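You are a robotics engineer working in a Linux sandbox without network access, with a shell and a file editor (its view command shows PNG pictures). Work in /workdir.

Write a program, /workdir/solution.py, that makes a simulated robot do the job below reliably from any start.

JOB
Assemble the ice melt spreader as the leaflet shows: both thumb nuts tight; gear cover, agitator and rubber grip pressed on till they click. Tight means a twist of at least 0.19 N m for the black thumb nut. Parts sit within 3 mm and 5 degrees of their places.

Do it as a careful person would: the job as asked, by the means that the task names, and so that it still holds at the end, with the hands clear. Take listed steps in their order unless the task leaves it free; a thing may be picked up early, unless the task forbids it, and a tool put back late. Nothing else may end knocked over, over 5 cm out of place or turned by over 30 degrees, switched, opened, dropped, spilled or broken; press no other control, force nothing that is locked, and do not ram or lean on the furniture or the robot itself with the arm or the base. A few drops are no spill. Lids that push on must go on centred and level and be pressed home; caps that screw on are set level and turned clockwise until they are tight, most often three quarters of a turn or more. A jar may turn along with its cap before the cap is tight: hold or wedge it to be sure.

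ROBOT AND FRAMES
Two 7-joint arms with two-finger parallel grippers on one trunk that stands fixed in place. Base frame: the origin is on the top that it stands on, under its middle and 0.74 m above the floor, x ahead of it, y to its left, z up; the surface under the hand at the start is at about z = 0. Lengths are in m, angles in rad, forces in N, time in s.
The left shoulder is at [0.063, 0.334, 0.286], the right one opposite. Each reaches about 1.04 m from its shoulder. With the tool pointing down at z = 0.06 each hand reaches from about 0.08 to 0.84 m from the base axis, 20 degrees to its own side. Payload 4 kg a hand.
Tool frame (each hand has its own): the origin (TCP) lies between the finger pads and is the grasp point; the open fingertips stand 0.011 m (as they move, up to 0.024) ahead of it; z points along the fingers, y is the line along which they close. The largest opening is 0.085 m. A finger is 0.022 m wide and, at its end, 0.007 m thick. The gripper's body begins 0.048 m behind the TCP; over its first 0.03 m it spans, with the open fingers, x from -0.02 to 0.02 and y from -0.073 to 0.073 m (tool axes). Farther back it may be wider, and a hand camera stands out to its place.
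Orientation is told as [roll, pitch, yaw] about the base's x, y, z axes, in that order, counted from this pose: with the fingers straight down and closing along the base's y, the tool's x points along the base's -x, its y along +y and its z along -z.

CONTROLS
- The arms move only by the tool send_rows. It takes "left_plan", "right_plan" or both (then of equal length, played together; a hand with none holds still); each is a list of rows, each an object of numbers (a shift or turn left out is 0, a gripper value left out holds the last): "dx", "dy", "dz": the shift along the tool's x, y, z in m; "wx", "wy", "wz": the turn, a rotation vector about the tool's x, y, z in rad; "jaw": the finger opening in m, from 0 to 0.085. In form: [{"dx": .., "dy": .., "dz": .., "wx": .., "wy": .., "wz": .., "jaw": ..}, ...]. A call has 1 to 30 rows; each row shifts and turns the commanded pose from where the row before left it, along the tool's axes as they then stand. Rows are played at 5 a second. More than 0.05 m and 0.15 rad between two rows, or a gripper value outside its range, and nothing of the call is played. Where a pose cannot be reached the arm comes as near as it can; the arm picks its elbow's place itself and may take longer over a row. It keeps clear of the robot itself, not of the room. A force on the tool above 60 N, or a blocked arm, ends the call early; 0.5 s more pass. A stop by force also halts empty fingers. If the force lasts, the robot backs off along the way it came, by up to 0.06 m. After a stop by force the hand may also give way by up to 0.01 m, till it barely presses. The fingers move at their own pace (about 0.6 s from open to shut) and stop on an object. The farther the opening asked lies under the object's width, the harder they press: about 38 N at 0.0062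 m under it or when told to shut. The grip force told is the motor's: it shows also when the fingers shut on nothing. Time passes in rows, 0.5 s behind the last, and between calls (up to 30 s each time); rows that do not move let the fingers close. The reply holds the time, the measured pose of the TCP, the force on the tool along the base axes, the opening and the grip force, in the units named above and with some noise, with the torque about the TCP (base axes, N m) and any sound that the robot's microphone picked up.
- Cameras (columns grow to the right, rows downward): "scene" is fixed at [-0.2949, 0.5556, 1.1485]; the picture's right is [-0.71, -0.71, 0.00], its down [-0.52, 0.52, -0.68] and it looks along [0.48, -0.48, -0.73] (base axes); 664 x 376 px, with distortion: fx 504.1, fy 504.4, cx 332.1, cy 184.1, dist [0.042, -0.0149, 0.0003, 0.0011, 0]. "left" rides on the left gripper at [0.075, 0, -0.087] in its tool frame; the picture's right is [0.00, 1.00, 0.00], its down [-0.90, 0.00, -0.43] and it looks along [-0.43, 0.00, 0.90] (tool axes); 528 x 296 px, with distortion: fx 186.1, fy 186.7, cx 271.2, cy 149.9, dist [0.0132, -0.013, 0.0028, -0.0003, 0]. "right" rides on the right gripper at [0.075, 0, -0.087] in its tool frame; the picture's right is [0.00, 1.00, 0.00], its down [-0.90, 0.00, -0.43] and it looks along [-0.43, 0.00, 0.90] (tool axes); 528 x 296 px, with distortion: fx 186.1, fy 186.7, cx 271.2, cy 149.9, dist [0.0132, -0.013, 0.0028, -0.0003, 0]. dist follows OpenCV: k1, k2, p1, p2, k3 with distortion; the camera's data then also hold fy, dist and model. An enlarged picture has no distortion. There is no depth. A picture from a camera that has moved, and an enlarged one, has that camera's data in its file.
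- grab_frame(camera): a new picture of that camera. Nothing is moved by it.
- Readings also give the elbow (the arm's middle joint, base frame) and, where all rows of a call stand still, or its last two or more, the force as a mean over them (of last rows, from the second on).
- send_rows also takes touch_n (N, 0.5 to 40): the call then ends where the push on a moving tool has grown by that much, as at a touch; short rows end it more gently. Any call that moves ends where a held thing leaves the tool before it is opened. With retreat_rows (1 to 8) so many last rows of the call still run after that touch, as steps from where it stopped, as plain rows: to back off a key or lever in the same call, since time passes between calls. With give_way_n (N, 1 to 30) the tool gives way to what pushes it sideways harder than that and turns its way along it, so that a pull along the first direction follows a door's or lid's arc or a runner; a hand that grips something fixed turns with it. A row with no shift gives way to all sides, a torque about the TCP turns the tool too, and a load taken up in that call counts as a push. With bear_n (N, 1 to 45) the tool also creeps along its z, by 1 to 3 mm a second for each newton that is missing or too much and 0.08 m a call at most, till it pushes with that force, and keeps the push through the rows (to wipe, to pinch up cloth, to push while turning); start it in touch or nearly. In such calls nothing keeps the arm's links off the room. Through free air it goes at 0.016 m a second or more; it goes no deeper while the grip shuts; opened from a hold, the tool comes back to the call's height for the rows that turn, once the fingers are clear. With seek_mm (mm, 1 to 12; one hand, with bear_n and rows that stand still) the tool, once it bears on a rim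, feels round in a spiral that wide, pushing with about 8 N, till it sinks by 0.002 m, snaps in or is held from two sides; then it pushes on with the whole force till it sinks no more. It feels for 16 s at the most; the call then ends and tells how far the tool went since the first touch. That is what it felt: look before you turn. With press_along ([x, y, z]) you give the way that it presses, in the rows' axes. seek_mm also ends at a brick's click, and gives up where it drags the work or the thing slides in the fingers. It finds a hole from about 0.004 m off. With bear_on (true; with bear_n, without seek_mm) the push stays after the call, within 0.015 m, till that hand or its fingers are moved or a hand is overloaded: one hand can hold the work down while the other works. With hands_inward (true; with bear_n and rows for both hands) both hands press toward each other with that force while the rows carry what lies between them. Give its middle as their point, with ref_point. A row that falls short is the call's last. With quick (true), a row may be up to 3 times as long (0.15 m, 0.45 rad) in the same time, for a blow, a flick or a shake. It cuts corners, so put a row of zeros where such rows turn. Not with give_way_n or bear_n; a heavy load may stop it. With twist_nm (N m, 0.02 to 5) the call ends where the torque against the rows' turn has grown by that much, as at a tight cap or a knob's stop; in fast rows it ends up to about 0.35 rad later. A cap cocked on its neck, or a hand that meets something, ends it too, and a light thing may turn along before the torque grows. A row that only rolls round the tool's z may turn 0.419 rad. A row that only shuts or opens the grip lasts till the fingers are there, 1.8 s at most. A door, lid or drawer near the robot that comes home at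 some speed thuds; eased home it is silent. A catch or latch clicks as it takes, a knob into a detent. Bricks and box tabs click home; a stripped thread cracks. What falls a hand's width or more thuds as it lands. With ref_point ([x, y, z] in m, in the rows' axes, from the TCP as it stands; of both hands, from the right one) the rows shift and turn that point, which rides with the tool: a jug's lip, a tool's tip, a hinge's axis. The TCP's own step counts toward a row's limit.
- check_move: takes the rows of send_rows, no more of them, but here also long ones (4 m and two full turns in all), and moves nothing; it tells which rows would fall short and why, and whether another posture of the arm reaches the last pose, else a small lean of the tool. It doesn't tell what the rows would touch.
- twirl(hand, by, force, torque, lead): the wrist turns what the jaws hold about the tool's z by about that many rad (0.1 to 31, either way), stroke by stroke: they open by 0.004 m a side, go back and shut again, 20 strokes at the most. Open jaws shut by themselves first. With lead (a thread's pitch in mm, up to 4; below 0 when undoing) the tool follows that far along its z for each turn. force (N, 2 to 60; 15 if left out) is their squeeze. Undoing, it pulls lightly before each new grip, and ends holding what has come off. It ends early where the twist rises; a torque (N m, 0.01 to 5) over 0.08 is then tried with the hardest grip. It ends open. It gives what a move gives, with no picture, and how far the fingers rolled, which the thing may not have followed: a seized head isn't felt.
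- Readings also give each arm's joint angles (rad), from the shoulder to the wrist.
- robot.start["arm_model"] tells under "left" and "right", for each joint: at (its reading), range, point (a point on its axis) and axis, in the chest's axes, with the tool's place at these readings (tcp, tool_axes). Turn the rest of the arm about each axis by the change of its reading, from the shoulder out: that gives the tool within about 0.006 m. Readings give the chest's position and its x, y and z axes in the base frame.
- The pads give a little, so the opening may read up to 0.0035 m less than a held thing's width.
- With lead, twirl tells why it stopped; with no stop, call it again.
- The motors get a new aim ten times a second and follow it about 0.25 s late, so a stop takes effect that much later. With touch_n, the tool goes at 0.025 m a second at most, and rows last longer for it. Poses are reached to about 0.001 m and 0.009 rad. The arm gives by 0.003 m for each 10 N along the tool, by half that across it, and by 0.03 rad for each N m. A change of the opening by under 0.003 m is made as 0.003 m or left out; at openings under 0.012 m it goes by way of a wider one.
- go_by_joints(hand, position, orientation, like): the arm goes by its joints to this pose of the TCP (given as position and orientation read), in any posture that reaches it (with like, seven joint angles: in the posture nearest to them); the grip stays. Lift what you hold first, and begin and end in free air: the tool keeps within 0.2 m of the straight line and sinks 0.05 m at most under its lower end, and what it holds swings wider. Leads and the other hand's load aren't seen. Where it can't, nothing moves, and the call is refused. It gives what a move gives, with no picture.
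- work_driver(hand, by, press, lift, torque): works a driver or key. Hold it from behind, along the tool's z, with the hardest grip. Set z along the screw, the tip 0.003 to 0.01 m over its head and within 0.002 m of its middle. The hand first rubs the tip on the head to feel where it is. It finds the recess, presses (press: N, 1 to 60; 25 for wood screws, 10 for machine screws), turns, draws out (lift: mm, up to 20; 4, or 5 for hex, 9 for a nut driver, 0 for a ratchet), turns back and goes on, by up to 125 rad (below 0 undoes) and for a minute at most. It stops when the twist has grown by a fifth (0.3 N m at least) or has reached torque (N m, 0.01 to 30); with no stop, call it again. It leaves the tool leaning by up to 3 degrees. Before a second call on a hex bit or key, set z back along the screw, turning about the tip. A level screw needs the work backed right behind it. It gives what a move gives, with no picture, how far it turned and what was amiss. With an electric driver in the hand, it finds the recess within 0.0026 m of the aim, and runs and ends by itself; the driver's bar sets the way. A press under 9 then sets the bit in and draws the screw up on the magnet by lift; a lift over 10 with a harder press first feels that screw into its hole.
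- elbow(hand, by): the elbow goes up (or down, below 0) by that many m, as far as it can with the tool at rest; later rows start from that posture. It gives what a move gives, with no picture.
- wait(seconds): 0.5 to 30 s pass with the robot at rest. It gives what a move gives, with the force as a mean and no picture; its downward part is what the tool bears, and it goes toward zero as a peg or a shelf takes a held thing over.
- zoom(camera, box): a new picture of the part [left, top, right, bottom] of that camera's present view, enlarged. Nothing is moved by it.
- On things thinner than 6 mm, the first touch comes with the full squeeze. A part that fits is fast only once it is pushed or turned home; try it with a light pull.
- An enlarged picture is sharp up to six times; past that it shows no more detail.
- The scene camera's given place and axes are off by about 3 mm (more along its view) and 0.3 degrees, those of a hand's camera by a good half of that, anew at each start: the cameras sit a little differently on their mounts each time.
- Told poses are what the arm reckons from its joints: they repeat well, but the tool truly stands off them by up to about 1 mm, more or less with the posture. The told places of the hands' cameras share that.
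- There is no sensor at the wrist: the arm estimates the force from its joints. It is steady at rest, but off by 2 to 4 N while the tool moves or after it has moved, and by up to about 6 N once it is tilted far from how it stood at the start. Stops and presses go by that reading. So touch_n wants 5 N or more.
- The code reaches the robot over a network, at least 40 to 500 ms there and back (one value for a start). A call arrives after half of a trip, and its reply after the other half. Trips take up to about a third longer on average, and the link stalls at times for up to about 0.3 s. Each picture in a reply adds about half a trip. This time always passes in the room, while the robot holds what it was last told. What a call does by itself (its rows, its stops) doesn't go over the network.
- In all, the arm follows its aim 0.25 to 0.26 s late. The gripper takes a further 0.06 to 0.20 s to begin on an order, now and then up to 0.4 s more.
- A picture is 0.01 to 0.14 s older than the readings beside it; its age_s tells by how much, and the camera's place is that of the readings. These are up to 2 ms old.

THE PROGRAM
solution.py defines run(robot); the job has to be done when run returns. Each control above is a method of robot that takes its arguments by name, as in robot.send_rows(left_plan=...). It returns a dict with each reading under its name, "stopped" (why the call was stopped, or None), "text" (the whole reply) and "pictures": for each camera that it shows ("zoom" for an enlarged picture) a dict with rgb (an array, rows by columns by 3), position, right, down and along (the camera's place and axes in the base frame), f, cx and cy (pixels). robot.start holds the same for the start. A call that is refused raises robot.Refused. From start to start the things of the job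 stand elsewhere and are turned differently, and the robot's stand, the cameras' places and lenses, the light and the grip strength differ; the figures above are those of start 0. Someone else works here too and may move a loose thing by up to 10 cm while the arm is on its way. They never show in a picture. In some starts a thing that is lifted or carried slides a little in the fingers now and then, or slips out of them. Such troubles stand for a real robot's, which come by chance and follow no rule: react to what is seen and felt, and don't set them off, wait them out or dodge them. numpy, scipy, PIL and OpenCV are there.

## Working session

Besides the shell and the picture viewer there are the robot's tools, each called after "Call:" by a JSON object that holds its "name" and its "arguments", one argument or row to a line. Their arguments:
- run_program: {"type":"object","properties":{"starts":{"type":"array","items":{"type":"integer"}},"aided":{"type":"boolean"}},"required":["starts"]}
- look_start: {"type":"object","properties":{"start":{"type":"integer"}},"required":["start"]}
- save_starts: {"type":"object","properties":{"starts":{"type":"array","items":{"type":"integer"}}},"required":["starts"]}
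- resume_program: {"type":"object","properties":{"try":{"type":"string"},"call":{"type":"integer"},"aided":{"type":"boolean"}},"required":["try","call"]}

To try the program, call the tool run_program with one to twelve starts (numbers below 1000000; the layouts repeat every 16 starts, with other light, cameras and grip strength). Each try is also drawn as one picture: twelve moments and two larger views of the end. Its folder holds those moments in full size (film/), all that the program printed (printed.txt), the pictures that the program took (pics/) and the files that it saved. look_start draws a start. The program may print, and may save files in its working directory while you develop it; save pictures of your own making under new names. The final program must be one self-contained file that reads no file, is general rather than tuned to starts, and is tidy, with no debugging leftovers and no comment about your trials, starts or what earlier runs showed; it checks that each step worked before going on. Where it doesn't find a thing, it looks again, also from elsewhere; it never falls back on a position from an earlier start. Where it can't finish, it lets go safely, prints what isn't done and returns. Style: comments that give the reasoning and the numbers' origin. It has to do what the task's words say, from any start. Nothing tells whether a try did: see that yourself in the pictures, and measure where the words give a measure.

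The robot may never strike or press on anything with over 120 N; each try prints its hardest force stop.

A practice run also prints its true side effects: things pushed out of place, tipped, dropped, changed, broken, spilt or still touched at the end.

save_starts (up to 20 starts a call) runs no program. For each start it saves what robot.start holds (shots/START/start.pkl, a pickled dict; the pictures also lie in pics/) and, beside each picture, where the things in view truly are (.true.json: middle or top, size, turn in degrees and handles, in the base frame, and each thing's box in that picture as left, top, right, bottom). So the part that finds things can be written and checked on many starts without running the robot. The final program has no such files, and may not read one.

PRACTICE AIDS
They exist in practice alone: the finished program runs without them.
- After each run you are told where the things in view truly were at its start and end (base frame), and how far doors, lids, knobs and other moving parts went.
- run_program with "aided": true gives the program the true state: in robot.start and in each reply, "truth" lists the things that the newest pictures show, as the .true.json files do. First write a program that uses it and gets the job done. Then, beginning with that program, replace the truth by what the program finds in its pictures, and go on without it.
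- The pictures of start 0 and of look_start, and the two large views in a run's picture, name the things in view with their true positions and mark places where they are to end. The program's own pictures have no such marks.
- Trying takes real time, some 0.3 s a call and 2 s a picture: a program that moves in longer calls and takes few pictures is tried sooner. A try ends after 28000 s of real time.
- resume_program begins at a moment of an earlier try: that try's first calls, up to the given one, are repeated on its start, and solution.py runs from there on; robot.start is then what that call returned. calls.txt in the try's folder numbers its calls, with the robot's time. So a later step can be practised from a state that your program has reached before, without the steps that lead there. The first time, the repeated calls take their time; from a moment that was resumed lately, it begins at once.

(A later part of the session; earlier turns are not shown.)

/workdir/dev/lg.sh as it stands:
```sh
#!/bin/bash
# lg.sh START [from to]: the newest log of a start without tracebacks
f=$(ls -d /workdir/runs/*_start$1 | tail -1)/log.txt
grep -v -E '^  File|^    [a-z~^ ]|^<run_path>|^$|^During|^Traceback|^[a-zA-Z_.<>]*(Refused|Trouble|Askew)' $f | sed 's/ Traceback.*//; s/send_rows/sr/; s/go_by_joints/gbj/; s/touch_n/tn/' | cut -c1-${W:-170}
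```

Call:
{"name": "run_program", "arguments": {
  "starts": [300,301,302,303,304,305,306,307,308,309,310,311],
  "aided": true
}}

```text
start 300: the program ran to its end; ended at 2153 s after 1309 calls; force stops 0; side effects: none; picture: runs/037_start300/film.png
truly, at the start (base frame, m): spreader body middle [0.262, -0.124, 0.061], turned 66.0 degrees; gear spindle middle [0.166, 0.037, 0.064], turned -53.0 degrees; gear crank middle [0.296, -0.457, 0.025], turned -139.0 degrees; spinner disc middle [0.061, 0.172, 0.011], turned 125.0 degrees; hopper deck middle [0.237, 0.298, 0.009], turned -156.0 degrees; flow disc middle [0.407, -0.193, 0.01], turned -153.0 degrees; hopper middle [0.695, -0.384, 0.04], turned -156.0 degrees; lump sieve middle [0.525, -0.469, 0.012], turned -64.0 degrees; gear cover middle [0.098, -0.09, 0.018], turned 134.0 degrees; black thumb nut middle [0.171, -0.347, 0.008], turned -178.0 degrees; black thumb nut middle [0.404, -0.039, 0.008], turned 116.0 degrees; agitator middle [0.283, -0.282, 0.009], turned -91.0 degrees; rubber grip middle [0.461, -0.349, 0.015], turned -118.0 degrees; spreader leaflet middle [0.523, 0.06, 0.133], turned -44.0 degrees; crank rest middle [0.535, -0.168, 0.027], turned -45.0 degrees
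truly, at the end (base frame, m): spreader body middle [0.269, -0.127, 0.061], turned 60.0 degrees; gear spindle middle [0.281, -0.104, 0.084], turned 121.0 degrees; spinner disc middle [0.281, -0.104, 0.097], turned -30.0 degrees; hopper deck middle [0.281, -0.104, 0.119], turned 60.0 degrees; flow disc middle [0.407, -0.193, 0.01], turned -153.0 degrees; hopper middle [0.695, -0.384, 0.04], turned -156.0 degrees; lump sieve middle [0.525, -0.469, 0.012], turned -64.0 degrees; gear cover middle [0.285, -0.098, 0.068], turned 60.0 degrees; black thumb nut middle [0.4, 0.0, 0.008], turned 32.0 degrees; black thumb nut middle [0.29, -0.17, 0.121], turned 18.0 degrees; agitator middle [0.283, -0.282, 0.009], turned -91.0 degrees; rubber grip middle [0.461, -0.349, 0.015], turned -118.0 degrees
Mishap: the spreader body is not where it was.
Mishap: the black thumb nut is not where it was.
Mishap: the spreader body is not where it was.
Mishap: the spreader body is not to be found.
Mishap: the spreader body is not to be found.
Mishap: the spreader body is not to be found.
Mishap: the spreader body is not to be found.
Mishap: the spreader body is not to be found.
Mishap: the spreader body is not to be found.
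Mishap: the spreader body is not to be found.
Mishap: the spreader body is not to be found.
Given up, as the spreader body is not to be found. Not fitted: black thumb nut, flow disc, agitator, rubber grip, hopper, lump sieve.

start 301: the program ran to its end; ended at 1677 s after 752 calls; force stops 0; side effects: none; picture: runs/037_start301/film.png
truly, at the start (base frame, m): spreader body middle [0.265, -0.3, 0.061], turned 3.0 degrees; gear spindle middle [0.543, -0.023, 0.064], turned -121.0 degrees; gear crank middle [0.189, -0.394, 0.025], turned 179.0 degrees; spinner disc middle [0.254, 0.085, 0.011], turned 139.0 degrees; hopper deck middle [0.409, 0.108, 0.009], turned 175.0 degrees; flow disc middle [0.371, -0.019, 0.01], turned -125.0 degrees; hopper middle [0.576, -0.663, 0.04], turned -145.0 degrees; lump sieve middle [0.28, -0.572, 0.012], turned -119.0 degrees; gear cover middle [0.35, -0.119, 0.018], turned 40.0 degrees; black thumb nut middle [0.21, -0.035, 0.008], turned -33.0 degrees; black thumb nut middle [0.444, -0.147, 0.008], turned 119.0 degrees; agitator middle [0.492, -0.208, 0.009], turned 102.0 degrees; rubber grip middle [0.423, -0.482, 0.015], turned -84.0 degrees; crank rest middle [0.51, -0.447, 0.027], turned -90.0 degrees; spindle holder middle [0.543, -0.023, 0.008], turned -121.0 degrees; spreader leaflet middle [0.671, -0.313, 0.133], turned -86.0 degrees
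truly, at the end (base frame, m): spreader body middle [0.264, -0.301, 0.061], turned -5.0 degrees; gear spindle middle [0.29, -0.303, 0.084], turned -155.0 degrees; gear crank middle [0.35, -0.308, 0.038], turned -5.0 degrees; spinner disc middle [0.29, -0.303, 0.097], turned -94.0 degrees; hopper deck middle [0.29, -0.303, 0.118], turned -5.0 degrees; flow disc middle [0.29, -0.303, 0.123], turned -7.0 degrees; hopper middle [0.29, -0.303, 0.154], turned 82.0 degrees; lump sieve middle [0.29, -0.303, 0.184], turned -65.0 degrees; gear cover middle [0.297, -0.303, 0.068], turned -5.0 degrees; black thumb nut middle [0.345, -0.267, 0.121], turned -132.0 degrees; black thumb nut middle [0.235, -0.338, 0.121], turned 5.0 degrees; agitator middle [0.29, -0.303, 0.142], turned -5.0 degrees; rubber grip middle [0.187, -0.294, 0.073], turned 113.0 degrees; crank rest middle [0.51, -0.447, 0.027], turned -90.0 degrees; spreader leaflet middle [0.671, -0.313, 0.133], turned -86.0 degrees
Mishap: the spreader body is not where it was.
Mishap: the spreader body is not where it was.
The spreader is assembled.

start 302: the program ran to its end; ended at 1563 s after 698 calls; force stops 0; side effects: none; picture: runs/037_start302/film.png
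truly, at the start (base frame, m): spreader body middle [0.299, -0.155, 0.061], turned -34.0 degrees; gear spindle middle [0.307, 0.055, 0.064], turned -69.0 degrees; gear crank middle [0.382, -0.559, 0.025], turned -141.0 degrees; spinner disc middle [0.166, -0.048, 0.011], turned -131.0 degrees; hopper deck middle [0.096, 0.133, 0.009], turned -179.0 degrees; flow disc middle [0.509, -0.168, 0.01], turned 179.0 degrees; hopper middle [0.726, -0.342, 0.04], turned -35.0 degrees; lump sieve middle [0.537, -0.507, 0.012], turned -112.0 degrees; gear cover middle [0.08, -0.132, 0.018], turned 59.0 degrees; black thumb nut middle [0.286, -0.338, 0.008], turned -28.0 degrees; black thumb nut middle [0.321, -0.419, 0.008], turned -126.0 degrees; agitator middle [0.443, -0.13, 0.009], turned 110.0 degrees; rubber grip middle [0.385, -0.393, 0.015], turned -53.0 degrees; spreader leaflet middle [0.555, 0.029, 0.133], turned -45.0 degrees; spindle holder middle [0.307, 0.055, 0.008], turned -69.0 degrees; crank rest middle [0.606, -0.238, 0.027], turned -45.0 degrees
truly, at the end (base frame, m): spreader body middle [0.303, -0.155, 0.061], turned -36.0 degrees; gear spindle middle [0.324, -0.17, 0.084], turned 85.0 degrees; gear crank middle [0.372, -0.205, 0.038], turned -36.0 degrees; spinner disc middle [0.324, -0.17, 0.097], turned 144.0 degrees; hopper deck middle [0.324, -0.17, 0.118], turned 144.0 degrees; flow disc middle [0.324, -0.17, 0.123], turned 145.0 degrees; hopper middle [0.324, -0.17, 0.154], turned 170.0 degrees; lump sieve middle [0.324, -0.17, 0.184], turned 114.0 degrees; gear cover middle [0.33, -0.174, 0.068], turned -36.0 degrees; black thumb nut middle [0.39, -0.168, 0.121], turned -17.0 degrees; black thumb nut middle [0.259, -0.172, 0.121], turned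 -97.0 degrees; agitator middle [0.324, -0.17, 0.142], turned -36.0 degrees; spindle holder middle [0.307, 0.055, 0.008], turned -69.0 degrees; spreader leaflet middle [0.555, 0.029, 0.133], turned -45.0 degrees; crank rest middle [0.606, -0.238, 0.027], turned -45.0 degrees
The spreader is assembled.

start 303: the program ran to its end; ended at 1472 s after 966 calls; force stops 0; side effects: none; picture: runs/037_start303/film.png
truly, at the start (base frame, m): spreader body middle [0.169, 0.162, 0.061], turned 121.0 degrees; gear spindle middle [0.404, 0.359, 0.064], turned -91.0 degrees; gear crank middle [0.274, -0.107, 0.025], turned 106.0 degrees; spinner disc middle [0.202, 0.586, 0.011], turned 117.0 degrees; hopper deck middle [0.471, 0.49, 0.009], turned -84.0 degrees; flow disc middle [0.368, 0.214, 0.01], turned -112.0 degrees; hopper middle [0.343, -0.313, 0.04], turned -72.0 degrees; lump sieve middle [0.062, -0.153, 0.012], turned -90.0 degrees; gear cover middle [0.177, 0.338, 0.018], turned 88.0 degrees; black thumb nut middle [0.224, 0.008, 0.008], turned -38.0 degrees; black thumb nut middle [0.204, 0.443, 0.008], turned 111.0 degrees; agitator middle [0.301, 0.109, 0.009], turned 124.0 degrees; rubber grip middle [0.31, -0.013, 0.015], turned 0.0 degrees; crank rest middle [0.41, -0.047, 0.027], turned -90.0 degrees; spreader leaflet middle [0.572, 0.15, 0.133], turned -92.0 degrees; spindle holder middle [0.404, 0.359, 0.008], turned -91.0 degrees
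truly, at the end (base frame, m): spreader body middle [0.169, 0.162, 0.061], turned 170.0 degrees; gear spindle middle [0.143, 0.166, 0.084], turned -10.0 degrees; gear crank middle [0.084, 0.176, 0.038], turned 170.0 degrees; spinner disc middle [0.202, 0.586, 0.011], turned 117.0 degrees; hopper deck middle [0.471, 0.49, 0.009], turned -84.0 degrees; flow disc middle [0.365, 0.222, 0.01], turned -110.0 degrees; hopper middle [0.343, -0.313, 0.04], turned -72.0 degrees; lump sieve middle [0.062, -0.153, 0.012], turned -90.0 degrees; gear cover middle [0.409, 0.218, 0.02], turned -149.0 degrees; black thumb nut middle [0.224, 0.008, 0.008], turned -38.0 degrees; black thumb nut middle [0.204, 0.443, 0.008], turned 111.0 degrees; agitator middle [0.301, 0.109, 0.009], turned 124.0 degrees; rubber grip middle [0.31, -0.013, 0.015], turned 0.0 degrees; spindle holder middle [0.404, 0.359, 0.008], turned -91.0 degrees; crank rest middle [0.41, -0.047, 0.027], turned -90.0 degrees
Mishap: the gear cover has slipped out.
Mishap: the gear cover does not go on.
Mishap: the gear cover has slipped out.
Mishap: the gear cover is not to be found.
Mishap: the gear cover is not to be found.
Mishap: the gear cover is not to be found.
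Mishap: the gear cover is not to be found.
Mishap: the gear cover is not to be found.
Mishap: the gear cover is not to be found.
Given up, as the gear cover is not to be found. Not fitted: gear cover, spinner disc, hopper deck, black thumb nut, black thumb nut, flow disc, agitator, rubber grip, hopper, lump sieve.

start 304: the program ran to its end; ended at 582 s after 292 calls; force stops 0; side effects: none; picture: runs/037_start304/film.png
truly, at the start (base frame, m): spreader body middle [0.309, -0.196, 0.061], turned -92.0 degrees; gear spindle middle [0.467, -0.07, 0.064], turned -58.0 degrees; gear crank middle [0.263, -0.377, 0.025], turned 137.0 degrees; spinner disc middle [0.167, 0.142, 0.011], turned 95.0 degrees; hopper deck middle [0.501, 0.118, 0.009], turned 27.0 degrees; flow disc middle [0.347, -0.012, 0.01], turned 160.0 degrees; hopper middle [0.523, -0.592, 0.04], turned 112.0 degrees; lump sieve middle [0.305, -0.511, 0.012], turned -122.0 degrees; gear cover middle [0.242, 0.029, 0.018], turned 12.0 degrees; black thumb nut middle [0.502, -0.167, 0.008], turned 109.0 degrees; black thumb nut middle [0.139, -0.34, 0.008], turned -110.0 degrees; agitator middle [0.432, -0.142, 0.009], turned -160.0 degrees; rubber grip middle [0.216, -0.149, 0.015], turned -89.0 degrees; spindle holder middle [0.467, -0.07, 0.008], turned -58.0 degrees; spreader leaflet middle [0.633, -0.212, 0.133], turned -90.0 degrees; crank rest middle [0.46, -0.397, 0.027], turned -90.0 degrees
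truly, at the end (base frame, m): spreader body middle [0.309, -0.196, 0.061], turned -92.0 degrees; gear spindle middle [0.308, -0.222, 0.084], turned -92.0 degrees; gear crank middle [0.32, 0.16, 0.025], turned -93.0 degrees; spinner disc middle [0.167, 0.142, 0.011], turned 95.0 degrees; hopper deck middle [0.501, 0.118, 0.009], turned 27.0 degrees; flow disc middle [0.347, -0.012, 0.01], turned 160.0 degrees; hopper middle [0.523, -0.592, 0.04], turned 112.0 degrees; lump sieve middle [0.305, -0.511, 0.012], turned -122.0 degrees; gear cover middle [0.242, 0.029, 0.018], turned 12.0 degrees; black thumb nut middle [0.502, -0.167, 0.008], turned 109.0 degrees; black thumb nut middle [0.139, -0.34, 0.008], turned -110.0 degrees; agitator middle [0.432, -0.142, 0.009], turned -160.0 degrees; rubber grip middle [0.216, -0.149, 0.015], turned -89.0 degrees; spindle holder middle [0.467, -0.07, 0.008], turned -58.0 degrees
Mishap: the left hand met something: stopped in row 13 (left hand): the force on the tool changed by as much as was asked; the commanded pose now lies on the row's line, as far along as the tool got.
Mishap: the left hand met something: stopped in row 11 (left hand): the force on the tool changed by as much as was asked; the commanded pose now lies on the row's line, as far along as the tool got.
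Mishap: the right hand met something: stopped in row 11 (right hand): the force on the tool changed by as much as was asked; the commanded pose now lies on the row's line, as far along as the tool got.
Mishap: the right hand met something: stopped in row 11 (right hand): the force on the tool changed by as much as was asked; the commanded pose now lies on the row's line, as far along as the tool got.
Mishap: the left hand met something: stopped in row 12 (left hand): the force on the tool changed by as much as was asked; the commanded pose now lies on the row's line, as far along as the tool got.
Mishap: the left hand met something: stopped in row 13 (left hand): the force on the tool changed by as much as was asked; the commanded pose now lies on the row's line, as far along as the tool got.
Mishap: the right hand met something: stopped in row 11 (right hand): the force on the tool changed by as much as was asked; the commanded pose now lies on the row's line, as far along as the tool got.
Mishap: the right hand met something: stopped in row 10 (right hand): the force on the tool changed by as much as was asked; the commanded pose now lies on the row's line, as far along as the tool got.
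Mishap: the left hand met something: stopped in row 12 (left hand): the force on the tool changed by as much as was asked; the commanded pose now lies on the row's line, as far along as the tool got.
Given up, as the left hand met something: stopped in row 12 (left hand): the force on the tool changed by as much as was asked; the commanded pose now lies on the row's line, as far along as the tool got. Not fitted: gear crank, gear cover, spinner disc, hopper deck, black thumb nut, black thumb nut, flow disc, agitator, rubber grip, hopper, lump sieve.

start 305: the program ran to its end; ended at 2741 s after 1290 calls; force stops 0; side effects: none; picture: runs/037_start305/film.png
truly, at the start (base frame, m): spreader body middle [0.43, -0.114, 0.061], turned 8.0 degrees; gear spindle middle [0.377, 0.18, 0.064], turned -91.0 degrees; gear crank middle [0.511, -0.264, 0.038], turned -86.0 degrees; spinner disc middle [0.336, 0.417, 0.011], turned -147.0 degrees; hopper deck middle [0.522, 0.261, 0.009], turned -8.0 degrees; flow disc middle [0.397, 0.038, 0.01], turned -37.0 degrees; hopper middle [0.571, -0.444, 0.04], turned -81.0 degrees; lump sieve middle [0.304, -0.509, 0.012], turned -154.0 degrees; gear cover middle [0.163, -0.013, 0.018], turned -54.0 degrees; black thumb nut middle [0.306, -0.009, 0.008], turned -158.0 degrees; black thumb nut middle [0.142, 0.163, 0.008], turned -104.0 degrees; agitator middle [0.222, -0.186, 0.009], turned 98.0 degrees; rubber grip middle [0.383, -0.334, 0.015], turned 41.0 degrees; crank rest middle [0.51, -0.251, 0.027], turned -86.0 degrees; spindle holder middle [0.377, 0.18, 0.008], turned -91.0 degrees; spreader leaflet middle [0.666, -0.036, 0.133], turned -91.0 degrees
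truly, at the end (base frame, m): spreader body middle [0.419, -0.088, 0.061], turned -15.0 degrees; gear spindle middle [0.444, -0.095, 0.084], turned 45.0 degrees; spinner disc middle [0.444, -0.095, 0.097], turned -16.0 degrees; hopper deck middle [0.445, -0.095, 0.118], turned 164.0 degrees; flow disc middle [0.397, 0.038, 0.01], turned -37.0 degrees; hopper middle [0.571, -0.444, 0.04], turned -81.0 degrees; lump sieve middle [0.304, -0.509, 0.012], turned -154.0 degrees; gear cover middle [0.451, -0.097, 0.068], turned -16.0 degrees; black thumb nut middle [0.383, -0.12, 0.121], turned 46.0 degrees; black thumb nut middle [0.505, -0.07, 0.121], turned -173.0 degrees; agitator middle [0.222, -0.186, 0.009], turned 98.0 degrees; rubber grip middle [0.383, -0.334, 0.015], turned 41.0 degrees; spindle holder middle [0.377, 0.18, 0.008], turned -91.0 degrees; crank rest middle [0.51, -0.251, 0.027], turned -86.0 degrees
Mishap: the gear cover does not go on.
Mishap: the spreader body is not where it was.
Mishap: the spreader body is not to be found.
Mishap: the spreader body is not to be found.
Mishap: the spreader body is not to be found.
Mishap: the spreader body is not to be found.
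Mishap: the spreader body is not to be found.
Mishap: the spreader body is not to be found.
Mishap: the spreader body is not to be found.
Mishap: the spreader body is not to be found.
Given up, as the spreader body is not to be found. Not fitted: black thumb nut, flow disc, agitator, rubber grip, hopper, lump sieve.

start 306: the program ran to its end; ended at 1845 s after 910 calls; force stops 0; side effects: none; picture: runs/037_start306/film.png
truly, at the start (base frame, m): spreader body middle [0.373, -0.178, 0.061], turned 136.0 degrees; gear spindle middle [0.338, 0.029, 0.064], turned -47.0 degrees; gear crank middle [0.445, -0.347, 0.025], turned 31.0 degrees; spinner disc middle [0.071, 0.172, 0.011], turned -86.0 degrees; hopper deck middle [0.218, 0.238, 0.009], turned 158.0 degrees; flow disc middle [0.075, -0.097, 0.01], turned -39.0 degrees; hopper middle [0.688, -0.429, 0.04], turned 83.0 degrees; lump sieve middle [0.49, -0.629, 0.012], turned 161.0 degrees; gear cover middle [0.217, -0.021, 0.018], turned 88.0 degrees; black thumb nut middle [0.099, -0.189, 0.008], turned 57.0 degrees; black thumb nut middle [0.142, -0.063, 0.008], turned 25.0 degrees; agitator middle [0.369, -0.409, 0.009], turned -137.0 degrees; rubber grip middle [0.219, -0.361, 0.015], turned 9.0 degrees; spreader leaflet middle [0.526, 0.064, 0.133], turned -47.0 degrees; spindle holder middle [0.338, 0.029, 0.008], turned -47.0 degrees; crank rest middle [0.606, -0.238, 0.027], turned -45.0 degrees
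truly, at the end (base frame, m): spreader body middle [0.371, -0.178, 0.061], turned 133.0 degrees; gear crank middle [0.313, -0.114, 0.038], turned 134.0 degrees; spinner disc middle [0.354, -0.158, 0.097], turned 42.0 degrees; hopper deck middle [0.353, -0.158, 0.118], turned -48.0 degrees; flow disc middle [0.354, -0.158, 0.123], turned 134.0 degrees; hopper middle [0.688, -0.429, 0.04], turned 83.0 degrees; lump sieve middle [0.49, -0.629, 0.012], turned 161.0 degrees; gear cover middle [0.349, -0.153, 0.068], turned 133.0 degrees; black thumb nut middle [0.289, -0.147, 0.121], turned -111.0 degrees; black thumb nut middle [0.419, -0.17, 0.121], turned 177.0 degrees; agitator middle [0.354, -0.158, 0.142], turned -49.0 degrees; rubber grip middle [0.219, -0.361, 0.015], turned 9.0 degrees; crank rest middle [0.606, -0.238, 0.027], turned -45.0 degrees
Mishap: the gear cover lies the other way round.
Mishap: the gear cover lies the other way round.
Mishap: the gear cover lies the other way round.
Mishap: the gear cover lies the other way round.
Mishap: the gear cover does not go on.
Mishap: the gear cover does not go on.
Mishap: the black thumb nut is not where it was.
Mishap: the rubber grip lies the other way round.
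Mishap: the rubber grip lies the other way round.
Mishap: the rubber grip lies the other way round.
Mishap: the rubber grip lies the other way round.
Mishap: the rubber grip lies the other way round.
Mishap: the rubber grip lies the other way round.
Mishap: the rubber grip lies the other way round.
Mishap: the rubber grip lies the other way round.
Mishap: the rubber grip lies the other way round.
Given up, as the rubber grip lies the other way round. Not fitted: rubber grip, hopper, lump sieve.

start 307: the program ran to its end; ended at 1954 s after 1169 calls; force stops 0; side effects: none; picture: runs/037_start307/film.png
truly, at the start (base frame, m): spreader body middle [0.379, 0.228, 0.061], turned 114.0 degrees; gear spindle middle [0.451, 0.389, 0.064], turned -85.0 degrees; gear crank middle [0.385, -0.115, 0.025], turned 107.0 degrees; spinner disc middle [0.228, 0.533, 0.011], turned 73.0 degrees; hopper deck middle [0.403, 0.622, 0.009], turned 61.0 degrees; flow disc middle [0.299, 0.38, 0.01], turned -178.0 degrees; hopper middle [0.623, -0.199, 0.04], turned -109.0 degrees; lump sieve middle [0.221, -0.289, 0.012], turned -26.0 degrees; gear cover middle [0.149, 0.178, 0.018], turned 155.0 degrees; black thumb nut middle [0.152, -0.002, 0.008], turned 133.0 degrees; black thumb nut middle [0.211, 0.319, 0.008], turned 116.0 degrees; agitator middle [0.519, 0.053, 0.009], turned 11.0 degrees; rubber grip middle [0.481, -0.264, 0.015], turned -5.0 degrees; crank rest middle [0.51, -0.047, 0.027], turned -90.0 degrees; spindle holder middle [0.451, 0.389, 0.008], turned -85.0 degrees; spreader leaflet middle [0.671, 0.138, 0.133], turned -90.0 degrees
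truly, at the end (base frame, m): spreader body middle [0.388, 0.23, 0.061], turned 78.0 degrees; gear crank middle [0.405, 0.315, 0.038], turned 79.0 degrees; hopper deck middle [0.394, 0.255, 0.119], turned 78.0 degrees; flow disc middle [0.299, 0.38, 0.01], turned -178.0 degrees; hopper middle [0.623, -0.199, 0.04], turned -109.0 degrees; lump sieve middle [0.221, -0.289, 0.012], turned -26.0 degrees; gear cover middle [0.395, 0.263, 0.068], turned 79.0 degrees; black thumb nut middle [0.152, -0.002, 0.008], turned 133.0 degrees; black thumb nut middle [0.422, 0.197, 0.121], turned -19.0 degrees; agitator middle [0.519, 0.053, 0.009], turned 11.0 degrees; rubber grip middle [0.481, -0.264, 0.015], turned -5.0 degrees; spindle holder middle [0.451, 0.389, 0.008], turned -85.0 degrees
Mishap: the gear cover does not go on.
Mishap: the black thumb nut is not where it was.
Mishap: the spreader body is not where it was.
Mishap: the spreader body is not to be found.
Mishap: the spreader body is not to be found.
Mishap: the spreader body is not to be found.
Mishap: the spreader body is not to be found.
Mishap: the spreader body is not to be found.
Mishap: the spreader body is not to be found.
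Mishap: the spreader body is not to be found.
Given up, as the spreader body is not to be found. Not fitted: black thumb nut, black thumb nut, flow disc, agitator, rubber grip, hopper, lump sieve.

start 308: the program ran to its end; ended at 835 s after 502 calls; force stops 0; side effects: none; picture: runs/037_start308/film.png
truly, at the start (base frame, m): spreader body middle [0.238, -0.208, 0.061], turned -72.0 degrees; gear spindle middle [0.33, -0.027, 0.064], turned -62.0 degrees; gear crank middle [0.302, -0.45, 0.025], turned -95.0 degrees; spinner disc middle [0.184, 0.219, 0.011], turned -11.0 degrees; hopper deck middle [0.561, 0.274, 0.009], turned 30.0 degrees; flow disc middle [0.428, -0.103, 0.01], turned 106.0 degrees; hopper middle [0.551, -0.564, 0.04], turned -131.0 degrees; lump sieve middle [0.073, -0.501, 0.012], turned -97.0 degrees; gear cover middle [0.16, 0.045, 0.018], turned 141.0 degrees; black thumb nut middle [0.287, 0.097, 0.008], turned 122.0 degrees; black thumb nut middle [0.196, -0.06, 0.008], turned -76.0 degrees; agitator middle [0.045, -0.157, 0.009], turned -93.0 degrees; rubber grip middle [0.179, -0.372, 0.015], turned -7.0 degrees; spindle holder middle [0.33, -0.027, 0.008], turned -62.0 degrees; spreader leaflet middle [0.618, -0.143, 0.133], turned -86.0 degrees; crank rest middle [0.46, -0.297, 0.027], turned -90.0 degrees
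truly, at the end (base frame, m): spreader body middle [0.238, -0.208, 0.061], turned -71.0 degrees; gear spindle middle [0.246, -0.233, 0.084], turned 109.0 degrees; gear crank middle [0.266, -0.29, 0.038], turned -71.0 degrees; spinner disc middle [0.247, -0.233, 0.097], turned 19.0 degrees; hopper deck middle [0.246, -0.234, 0.119], turned -71.0 degrees; flow disc middle [0.428, -0.103, 0.01], turned 106.0 degrees; hopper middle [0.551, -0.564, 0.04], turned -131.0 degrees; lump sieve middle [0.073, -0.501, 0.012], turned -97.0 degrees; gear cover middle [0.248, -0.24, 0.068], turned -71.0 degrees; black thumb nut middle [0.168, -0.171, 0.008], turned 95.0 degrees; black thumb nut middle [0.196, -0.06, 0.008], turned -76.0 degrees; agitator middle [0.045, -0.157, 0.009], turned -93.0 degrees; rubber grip middle [0.179, -0.372, 0.015], turned -7.0 degrees; spindle holder middle [0.33, -0.026, 0.008], turned -62.0 degrees; crank rest middle [0.46, -0.297, 0.027], turned -90.0 degrees
Mishap: the gear crank is not to be found.
Mishap: the black thumb nut has slid in the fingers.
Mishap: there is no room to put the black thumb nut down.
Mishap: there is no room to put the black thumb nut down.
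Mishap: the black thumb nut has slid in the fingers.
Mishap: there is no room to put the black thumb nut down.
Mishap: the black thumb nut has slid in the fingers.
Mishap: there is no room to put the black thumb nut down.
Mishap: the black thumb nut has slid in the fingers.
Mishap: there is no room to put the black thumb nut down.
Given up, as there is no room to put the black thumb nut down. Not fitted: black thumb nut, black thumb nut, flow disc, agitator, rubber grip, hopper, lump sieve.

start 309: the program ran to its end; ended at 1637 s after 1043 calls; force stops 0; side effects: none; picture: runs/037_start309/film.png
truly, at the start (base frame, m): spreader body middle [0.435, -0.201, 0.061], turned -7.0 degrees; gear spindle middle [0.418, -0.022, 0.064], turned -97.0 degrees; gear crank middle [0.28, -0.361, 0.025], turned 149.0 degrees; hopper deck middle [0.544, 0.219, 0.009], turned 157.0 degrees; flow disc middle [0.531, 0.076, 0.01], turned -96.0 degrees; hopper middle [0.532, -0.491, 0.04], turned -143.0 degrees; lump sieve middle [0.22, -0.561, 0.012], turned 21.0 degrees; gear cover middle [0.228, -0.222, 0.018], turned -151.0 degrees; black thumb nut middle [0.306, -0.067, 0.008], turned 127.0 degrees; black thumb nut middle [0.384, -0.354, 0.008], turned -28.0 degrees; agitator middle [0.399, -0.522, 0.009], turned -8.0 degrees; rubber grip middle [0.133, -0.103, 0.015], turned 7.0 degrees; spindle holder middle [0.418, -0.022, 0.008], turned -97.0 degrees; spreader leaflet middle [0.682, -0.164, 0.133], turned -90.0 degrees; crank rest middle [0.51, -0.347, 0.027], turned -90.0 degrees
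truly, at the end (base frame, m): spreader body middle [0.436, -0.203, 0.061], turned -40.0 degrees; gear spindle middle [0.456, -0.22, 0.084], turned 20.0 degrees; gear crank middle [0.503, -0.258, 0.038], turned -40.0 degrees; spinner disc middle [0.457, -0.22, 0.097], turned 140.0 degrees; hopper deck middle [0.456, -0.22, 0.119], turned 140.0 degrees; flow disc middle [0.531, 0.076, 0.01], turned -96.0 degrees; hopper middle [0.532, -0.491, 0.04], turned -143.0 degrees; lump sieve middle [0.22, -0.561, 0.012], turned 21.0 degrees; gear cover middle [0.461, -0.224, 0.068], turned -40.0 degrees; black thumb nut middle [0.39, -0.217, 0.121], turned 120.0 degrees; black thumb nut middle [0.384, -0.354, 0.008], turned -28.0 degrees; agitator middle [0.399, -0.522, 0.009], turned -8.0 degrees; rubber grip middle [0.133, -0.103, 0.015], turned 7.0 degrees; spindle holder middle [0.418, -0.022, 0.008], turned -97.0 degrees
Mishap: the spreader body is not where it was.
Mishap: the spreader body is not to be found.
Mishap: the spreader body is not to be found.
Mishap: the spreader body is not to be found.
Mishap: the spreader body is not to be found.
Mishap: the spreader body is not to be found.
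Mishap: the spreader body is not to be found.
Mishap: the spreader body is not to be found.
Mishap: the spreader body is not to be found.
Given up, as the spreader body is not to be found. Not fitted: black thumb nut, black thumb nut, flow disc, agitator, rubber grip, hopper, lump sieve.

start 310: the program ran to its end; ended at 2048 s after 962 calls; force stops 0; side effects: none; picture: runs/037_start310/film.png
truly, at the start (base frame, m): spreader body middle [0.341, 0.303, 0.061], turned -4.0 degrees; gear spindle middle [0.477, 0.43, 0.064], turned -100.0 degrees; gear crank middle [0.593, -0.037, 0.025], turned 82.0 degrees; spinner disc middle [0.301, 0.458, 0.011], turned 40.0 degrees; hopper deck middle [0.479, 0.574, 0.009], turned -114.0 degrees; flow disc middle [0.178, 0.39, 0.01], turned -130.0 degrees; hopper middle [0.559, -0.173, 0.04], turned -86.0 degrees; lump sieve middle [0.145, 0.028, 0.012], turned 26.0 degrees; gear cover middle [0.131, 0.547, 0.018], turned -100.0 degrees; black thumb nut middle [0.354, 0.102, 0.008], turned -63.0 degrees; black thumb nut middle [0.439, 0.16, 0.008], turned -57.0 degrees; agitator middle [0.283, 0.164, 0.009], turned 55.0 degrees; rubber grip middle [0.41, -0.008, 0.015], turned 111.0 degrees; crank rest middle [0.51, 0.053, 0.027], turned -90.0 degrees; spindle holder middle [0.477, 0.43, 0.008], turned -100.0 degrees; spreader leaflet middle [0.661, 0.266, 0.133], turned -88.0 degrees
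truly, at the end (base frame, m): spreader body middle [0.345, 0.311, 0.061], turned -8.0 degrees; gear crank middle [0.43, 0.298, 0.038], turned -9.0 degrees; spinner disc middle [0.371, 0.308, 0.097], turned -7.0 degrees; hopper deck middle [0.372, 0.307, 0.118], turned 171.0 degrees; flow disc middle [0.371, 0.307, 0.123], turned 174.0 degrees; hopper middle [0.371, 0.306, 0.154], turned 132.0 degrees; lump sieve middle [0.371, 0.307, 0.184], turned 111.0 degrees; gear cover middle [0.378, 0.306, 0.068], turned -9.0 degrees; black thumb nut middle [0.428, 0.339, 0.121], turned -92.0 degrees; black thumb nut middle [0.314, 0.276, 0.121], turned -45.0 degrees; agitator middle [0.371, 0.307, 0.142], turned -9.0 degrees; rubber grip middle [0.268, 0.323, 0.073], turned -132.0 degrees; spindle holder middle [0.477, 0.43, 0.008], turned -100.0 degrees; spreader leaflet middle [0.661, 0.266, 0.133], turned -88.0 degrees; crank rest middle [0.51, 0.053, 0.027], turned -90.0 degrees
Mishap: the gear cover does not go on.
Mishap: the black thumb nut has slipped out.
Mishap: the right arm finds no free way.
Mishap: the right arm finds no free way.
Mishap: the right arm finds no free way.
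The spreader is assembled.

start 311: the program ran to its end; ended at 1496 s after 733 calls; force stops 0; side effects: none; picture: runs/037_start311/film.png
truly, at the start (base frame, m): spreader body middle [0.368, -0.236, 0.061], turned 46.0 degrees; gear spindle middle [0.31, 0.03, 0.064], turned -46.0 degrees; gear crank middle [0.481, -0.384, 0.025], turned 32.0 degrees; spinner disc middle [0.071, 0.079, 0.011], turned 46.0 degrees; hopper deck middle [0.16, 0.234, 0.009], turned 84.0 degrees; flow disc middle [0.214, 0.003, 0.01], turned -92.0 degrees; hopper middle [0.701, -0.313, 0.04], turned -144.0 degrees; lump sieve middle [0.419, -0.518, 0.012], turned -164.0 degrees; gear cover middle [0.128, -0.053, 0.018], turned 142.0 degrees; black thumb nut middle [0.428, -0.305, 0.008], turned 22.0 degrees; black thumb nut middle [0.167, -0.287, 0.008], turned -32.0 degrees; agitator middle [0.347, -0.056, 0.009], turned 58.0 degrees; rubber grip middle [0.235, -0.207, 0.015], turned 100.0 degrees; spreader leaflet middle [0.507, 0.081, 0.133], turned -50.0 degrees; crank rest middle [0.535, -0.168, 0.027], turned -45.0 degrees; spindle holder middle [0.31, 0.03, 0.008], turned -46.0 degrees
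truly, at the end (base frame, m): spreader body middle [0.368, -0.235, 0.061], turned 45.0 degrees; gear spindle middle [0.386, -0.217, 0.084], turned -75.0 degrees; gear crank middle [0.429, -0.175, 0.038], turned 44.0 degrees; spinner disc middle [0.387, -0.216, 0.097], turned 44.0 degrees; hopper deck middle [0.387, -0.217, 0.118], turned -135.0 degrees; flow disc middle [0.387, -0.217, 0.123], turned -137.0 degrees; hopper middle [0.387, -0.217, 0.154], turned 52.0 degrees; lump sieve middle [0.387, -0.217, 0.184], turned -106.0 degrees; gear cover middle [0.391, -0.212, 0.068], turned 45.0 degrees; black thumb nut middle [0.378, -0.282, 0.121], turned -2.0 degrees; black thumb nut middle [0.395, -0.152, 0.121], turned 47.0 degrees; agitator middle [0.387, -0.217, 0.142], turned 43.0 degrees; rubber grip middle [0.312, -0.29, 0.073], turned -92.0 degrees; crank rest middle [0.535, -0.168, 0.027], turned -45.0 degrees; spreader leaflet middle [0.507, 0.081, 0.133], turned -50.0 degrees; spindle holder middle [0.31, 0.03, 0.008], turned -46.0 degrees
Mishap: the spreader body is not where it was.
Mishap: the spreader body is not where it was.
The spreader is assembled.
```

```bash
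cd /workdir; for s in 305 307 309; do echo "--- $s"; dev/lg.sh $s | grep -n -E '^(twirled|idle|MISHAP|== black|n[0-9]+ body s0\.[0-5])' | cut -c1-330 | head -22 | grep -v "not to be found"; done
```

```text
--- 305
260:MISHAP the gear cover does not go on
398:== black thumb nut: right, tilt 0 cost 1.0
428:twirled 14.0 None h 5.4
437:twirled 14.0 None h 3.1
445:twirled 9.1 the twist at the wrist rose to the torqu h -0.2
487:idle 0.01 twists 0.13 0.07 0.05 -0.00 0.13 0.16 0.18 0.04 0.17 0.28 0.16 0.12 0.19 0.04 0.18 0.22 0.04 0.17 0.05 0.11 0.10 0.16 0.15 0.25 0.23 0.14 0.21 0.47 0.34 0.34 Fz
496:== black thumb nut: right, tilt 0 cost 1.0
525:twirled 14.0 None h 7.1
533:twirled 14.0 None h 2.2
540:twirled 9.6 the twist at the wrist rose to the torqu h 1.0
604:idle -0.02 twists -0.02 -0.04 0.06 0.05 0.02 -0.01 0.07 0.14 0.00 -0.05 0.06 0.10 0.34 0.22 0.08 0.28 0.09 0.19 0.20 0.17 0.12 0.24 0.39 0.16 0.25 0.27 0.11 0.26 0.15 0.2
610:n135 body s0.41 d -0.8 0.2 0.8 r 0.1 -0.0 -4.0
611:MISHAP the spreader body is not where it was
--- 307
165:n57 body s0.36 d 0.6 -0.1 -0.5 r 0.0 -0.1 0.3
244:MISHAP the gear cover does not go on
256:n74 body s0.37 d -1.0 -0.6 -0.7 r -0.0 -0.1 -1.1
372:== black thumb nut: left, tilt 0 cost 1.1
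380:MISHAP the black thumb nut is not where it was
399:== black thumb nut: right, tilt 0 cost 1.4
430:twirled 14.0 None h 5.6
440:twirled 14.0 None h 3.5
447:twirled 9.5 the twist at the wrist rose to the torqu h 0.9
511:idle -0.01 twists 0.08 0.06 -0.05 -0.07 0.05 0.03 0.04 0.07 0.02 0.09 0.17 0.19 0.22 0.24 0.27 0.25 0.16 0.18 0.16 0.19 0.21 0.11 0.15 0.18 0.15 0.13 0.05 0.07 0.16 0.15 
519:twirled 0.0 the twist at the wrist rose to the torqu h 1.5
585:idle 0.03 twists 0.22 0.23 0.21 0.34 0.17 0.25 0.30 0.32 0.19 0.10 0.19 0.11 0.15 0.09 0.20 0.18 0.22 0.28 0.24 0.36 0.19 0.25 0.20 0.35 0.27 0.12 0.10 0.11 0.07 0.08 -0.
591:n127 body s0.23 d -1.3 4.8 -0.8 r -0.1 -0.0 -4.0
592:MISHAP the spreader body is not where it was
--- 309
161:n55 body s0.51 d -0.4 -0.7 -0.8 r -0.0 0.2 1.2
290:== black thumb nut: left, tilt 0 cost 1.3
318:twirled 14.0 None h 6.4
325:twirled 14.0 None h 2.9
332:twirled 9.5 the twist at the wrist rose to the torqu h 0.2
380:idle 0.03 twists 0.03 0.08 -0.11 -0.07 -0.03 0.08 0.05 -0.02 0.27 0.15 0.26 0.17 0.17 0.03 0.18 0.03 -0.08 0.12 0.26 0.01 0.10 0.30 -0.03 0.07 -0.20 0.10 0.26 0.28 0.28 0
385:n100 body s0.36 d 2.1 -1.7 1.4 r 0.1 0.1 -3.5
386:MISHAP the spreader body is not where it was
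```

```bash
cd /workdir && for s in 300 301 302 303 304 305 306 307 308 309 310 311; do grep -h -E -A2 '^DROPPED' runs/037_start$s/log.txt | cut -c1-200 | sed "s/^/$s /"; grep -h SLID runs/037_start$s/log.txt | sed "s/^/$s /"; done; grep -h '^idle' runs/037_start*/log.txt | cut -c1-330
```

```text
301 n159 hold SLID s0.95 d -0.4 -0.2 0.0 r 0.4 -2.5 0.4
303 DROPPED gear cover at 177 338 108 from body -4 -175 108 ['fit', 'install', 'fetch', 'lift', 'move']
303   LANDED scene 184 312 18 tilt 0 yaw 84.0
303   LANDED right 184 312 18 tilt 0 yaw 84.0
303 --
303 DROPPED gear cover at 383 84 124 from body -250 39 125 ['install', 'put_in', 'bring', 'travel', 'follow']
303   LANDED scene 409 218 20 tilt 167 yaw -149.0
303   LANDED right 409 218 20 tilt 167 yaw -149.0
303 n71 hold SLID s0.67 d -1.4 0.0 4.5 r -0.1 -4.3 -0.1
304 n46 hold SLID s0.65 d -7.0 -0.3 14.3 r 0.5 -18.6 0.1
304 n48 hold SLID s0.76 d -15.4 0.0 18.0 r -0.4 -17.4 -0.3
304 n57 hold SLID s0.88 d -7.1 -0.2 20.4 r 0.1 -18.9 -0.2
304 n64 hold SLID s0.93 d -3.7 -1.1 13.8 r 0.3 -12.3 -0.9
304 n66 hold SLID s0.79 d -11.0 -0.1 20.7 r -0.0 -19.2 -0.1
305 n100 hold SLID s0.94 d -0.0 0.3 6.6 r -0.1 0.1 0.0
308 n181 hold SLID s0.79 d -1.8 0.0 -2.9 r 0.0 -14.2 0.0
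308 n182 hold SLID s0.87 d -1.1 0.2 0.5 r -0.2 -14.6 -0.2
310 DROPPED black thumb nut at 402 189 147 from body 42 -110 147 ['install', 'put_in', 'bring', 'travel', 'follow']
310   LANDED scene 354 102 8 tilt 0 yaw -63.0
310   LANDED scene 468 116 8 tilt 0 yaw -20.0
310 n59 hold SLID s0.76 d -0.0 0.1 3.5 r -0.8 -1.2 0.2
310 n182 hold SLID s0.89 d -4.6 -0.0 3.2 r 0.3 -4.5 0.2
310 n184 hold SLID s0.96 d 2.8 -0.1 1.6 r -0.2 1.0 -0.3
311 n152 hold SLID s1.00 d 0.6 0.2 -0.3 r -0.9 4.0 -1.4
idle -0.05 twists -0.02 -0.06 -0.12 -0.05 -0.02 -0.07 -0.03 0.08 0.20 0.27 0.14 0.34 0.11 0.28 0.24 0.31 0.34 0.22 0.43 Fz 6
idle 0.05 twists 0.04 0.04 -0.07 -0.07 0.07 0.02 0.17 0.18 0.00 0.00 -0.01 0.18 0.19 0.22 0.18 0.13 0.15 0.35 0.29 0.22 0.36 0.15 0.30 0.25 0.29 0.37 0.26 Fz 4
idle 0.03 twists -0.02 0.00 0.02 0.00 -0.01 0.06 0.01 0.04 0.05 0.12 0.02 0.08 -0.01 0.15 0.14 0.24 0.13 0.15 0.28 0.42 0.24 0.26 0.34 Fz 4
idle -0.12 twists 0.05 0.05 0.05 0.07 0.13 0.22 0.18 0.20 0.25 0.14 0.19 0.32 0.23 0.27 0.17 0.07 0.14 0.08 0.01 0.03 0.14 0.11 0.23 0.22 0.16 0.25 0.39 0.31 0.31 Fz 4
idle -0.20 twists -0.00 -0.01 0.08 0.07 0.13 0.12 0.17 0.05 0.19 0.04 -0.00 0.09 0.08 0.09 -0.13 -0.07 0.01 -0.01 -0.08 0.10 0.22 0.05 0.14 0.23 0.25 0.33 0.33 0.39 Fz 4
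idle 0.01 twists 0.13 0.07 0.05 -0.00 0.13 0.16 0.18 0.04 0.17 0.28 0.16 0.12 0.19 0.04 0.18 0.22 0.04 0.17 0.05 0.11 0.10 0.16 0.15 0.25 0.23 0.14 0.21 0.47 0.34 0.34 Fz 6
idle -0.02 twists -0.02 -0.04 0.06 0.05 0.02 -0.01 0.07 0.14 0.00 -0.05 0.06 0.10 0.34 0.22 0.08 0.28 0.09 0.19 0.20 0.17 0.12 0.24 0.39 0.16 0.25 0.27 0.11 0.26 0.15 0.24 0.18 0.28 0.11 0.07 0.25 0.04 0.15 0.14 0.06 0.17 0.10 -0.12 0.01 0.07 0.16 0.10 -0.10 0.16 0.08 0.13 0.09 0.08 Fz 1
idle -0.03 twists 0.06 0.02 0.03 -0.01 0.14 0.19 -0.07 0.08 -0.03 0.25 0.07 0.21 0.19 0.05 0.13 0.19 0.33 0.36 0.26 0.26 Fz 4
idle -0.10 twists 0.04 0.10 0.20 0.10 0.06 0.29 0.38 0.29 0.35 0.18 Fz 5
idle -0.01 twists 0.08 0.06 -0.05 -0.07 0.05 0.03 0.04 0.07 0.02 0.09 0.17 0.19 0.22 0.24 0.27 0.25 0.16 0.18 0.16 0.19 0.21 0.11 0.15 0.18 0.15 0.13 0.05 0.07 0.16 0.15 0.09 -0.07 -0.01 0.05 0.14 0.16 0.21 0.22 0.28 0.15 0.21 0.24 0.23 0.19 0.22 0.15 0.02 0.19 0.23 0.20 0.19 0.22 Fz 0
idle 0.03 twists 0.22 0.23 0.21 0.34 0.17 0.25 0.30 0.32 0.19 0.10 0.19 0.11 0.15 0.09 0.20 0.18 0.22 0.28 0.24 0.36 0.19 0.25 0.20 0.35 0.27 0.12 0.10 0.11 0.07 0.08 -0.03 -0.10 -0.06 0.08 0.07 0.20 0.34 0.28 0.18 0.22 0.27 0.23 0.23 0.15 0.07 0.18 0.12 0.20 0.09 0.26 0.08 0.14 Fz 3
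idle 0.03 twists 0.03 0.08 -0.11 -0.07 -0.03 0.08 0.05 -0.02 0.27 0.15 0.26 0.17 0.17 0.03 0.18 0.03 -0.08 0.12 0.26 0.01 0.10 0.30 -0.03 0.07 -0.20 0.10 0.26 0.28 0.28 0.06 0.11 0.21 0.30 0.34 0.38 0.30 Fz 5
idle 0.01 twists 0.09 0.06 0.06 0.11 0.08 0.09 0.09 0.08 0.13 0.06 0.16 0.16 0.29 0.22 0.22 0.24 0.24 0.26 0.30 0.18 0.13 0.15 0.08 0.16 0.09 0.08 0.11 0.03 0.06 0.14 0.18 0.19 0.34 0.14 0.27 0.43 0.41 Fz 4
idle -0.09 twists 0.11 0.11 0.12 0.16 0.04 0.10 0.14 0.17 0.11 0.19 0.19 0.19 0.11 0.24 0.16 0.25 0.22 0.22 0.28 0.10 0.26 0.29 0.21 0.11 0.13 0.14 0.07 0.06 0.06 0.03 0.02 0.03 -0.00 0.13 0.16 0.18 0.22 0.13 0.38 0.12 0.31 0.21 0.14 0.21 0.19 0.06 0.13 -0.03 0.03 -0.00 -0.05 -0.04 Fz 3
idle -0.10 twists 0.17 0.10 0.12 0.30 0.39 0.48 0.44 Fz 8
idle 0.08 twists 0.13 0.17 0.21 0.24 0.19 0.11 0.22 0.21 0.01 0.09 0.22 0.11 0.37 0.28 0.40 0.27 Fz 8
idle 0.13 twists 0.04 -0.04 -0.07 0.08 0.04 0.06 0.11 0.13 -0.06 0.20 -0.04 0.07 0.02 0.02 0.10 0.15 0.17 0.11 0.27 0.16 0.33 0.14 0.25 0.37 0.53 Fz 3
```

```bash
cd /workdir && for s in 305 307 310; do echo "--- $s"; dev/lg.sh $s | awk '/^== gear cover/{p=1} /^== spinner/{p=0} p' | grep -v '^  \[' | grep -v -E '^n[0-9]+ (gear cover|spindle)' | head -44 | cut -c1-80 | paste - - | column -t -s $'\t' | cut -c1-150; done
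```

```text
--- 305
--- 307
--- 310bash: column: command not found
bash: column: command not found
bash: column: command not found
```

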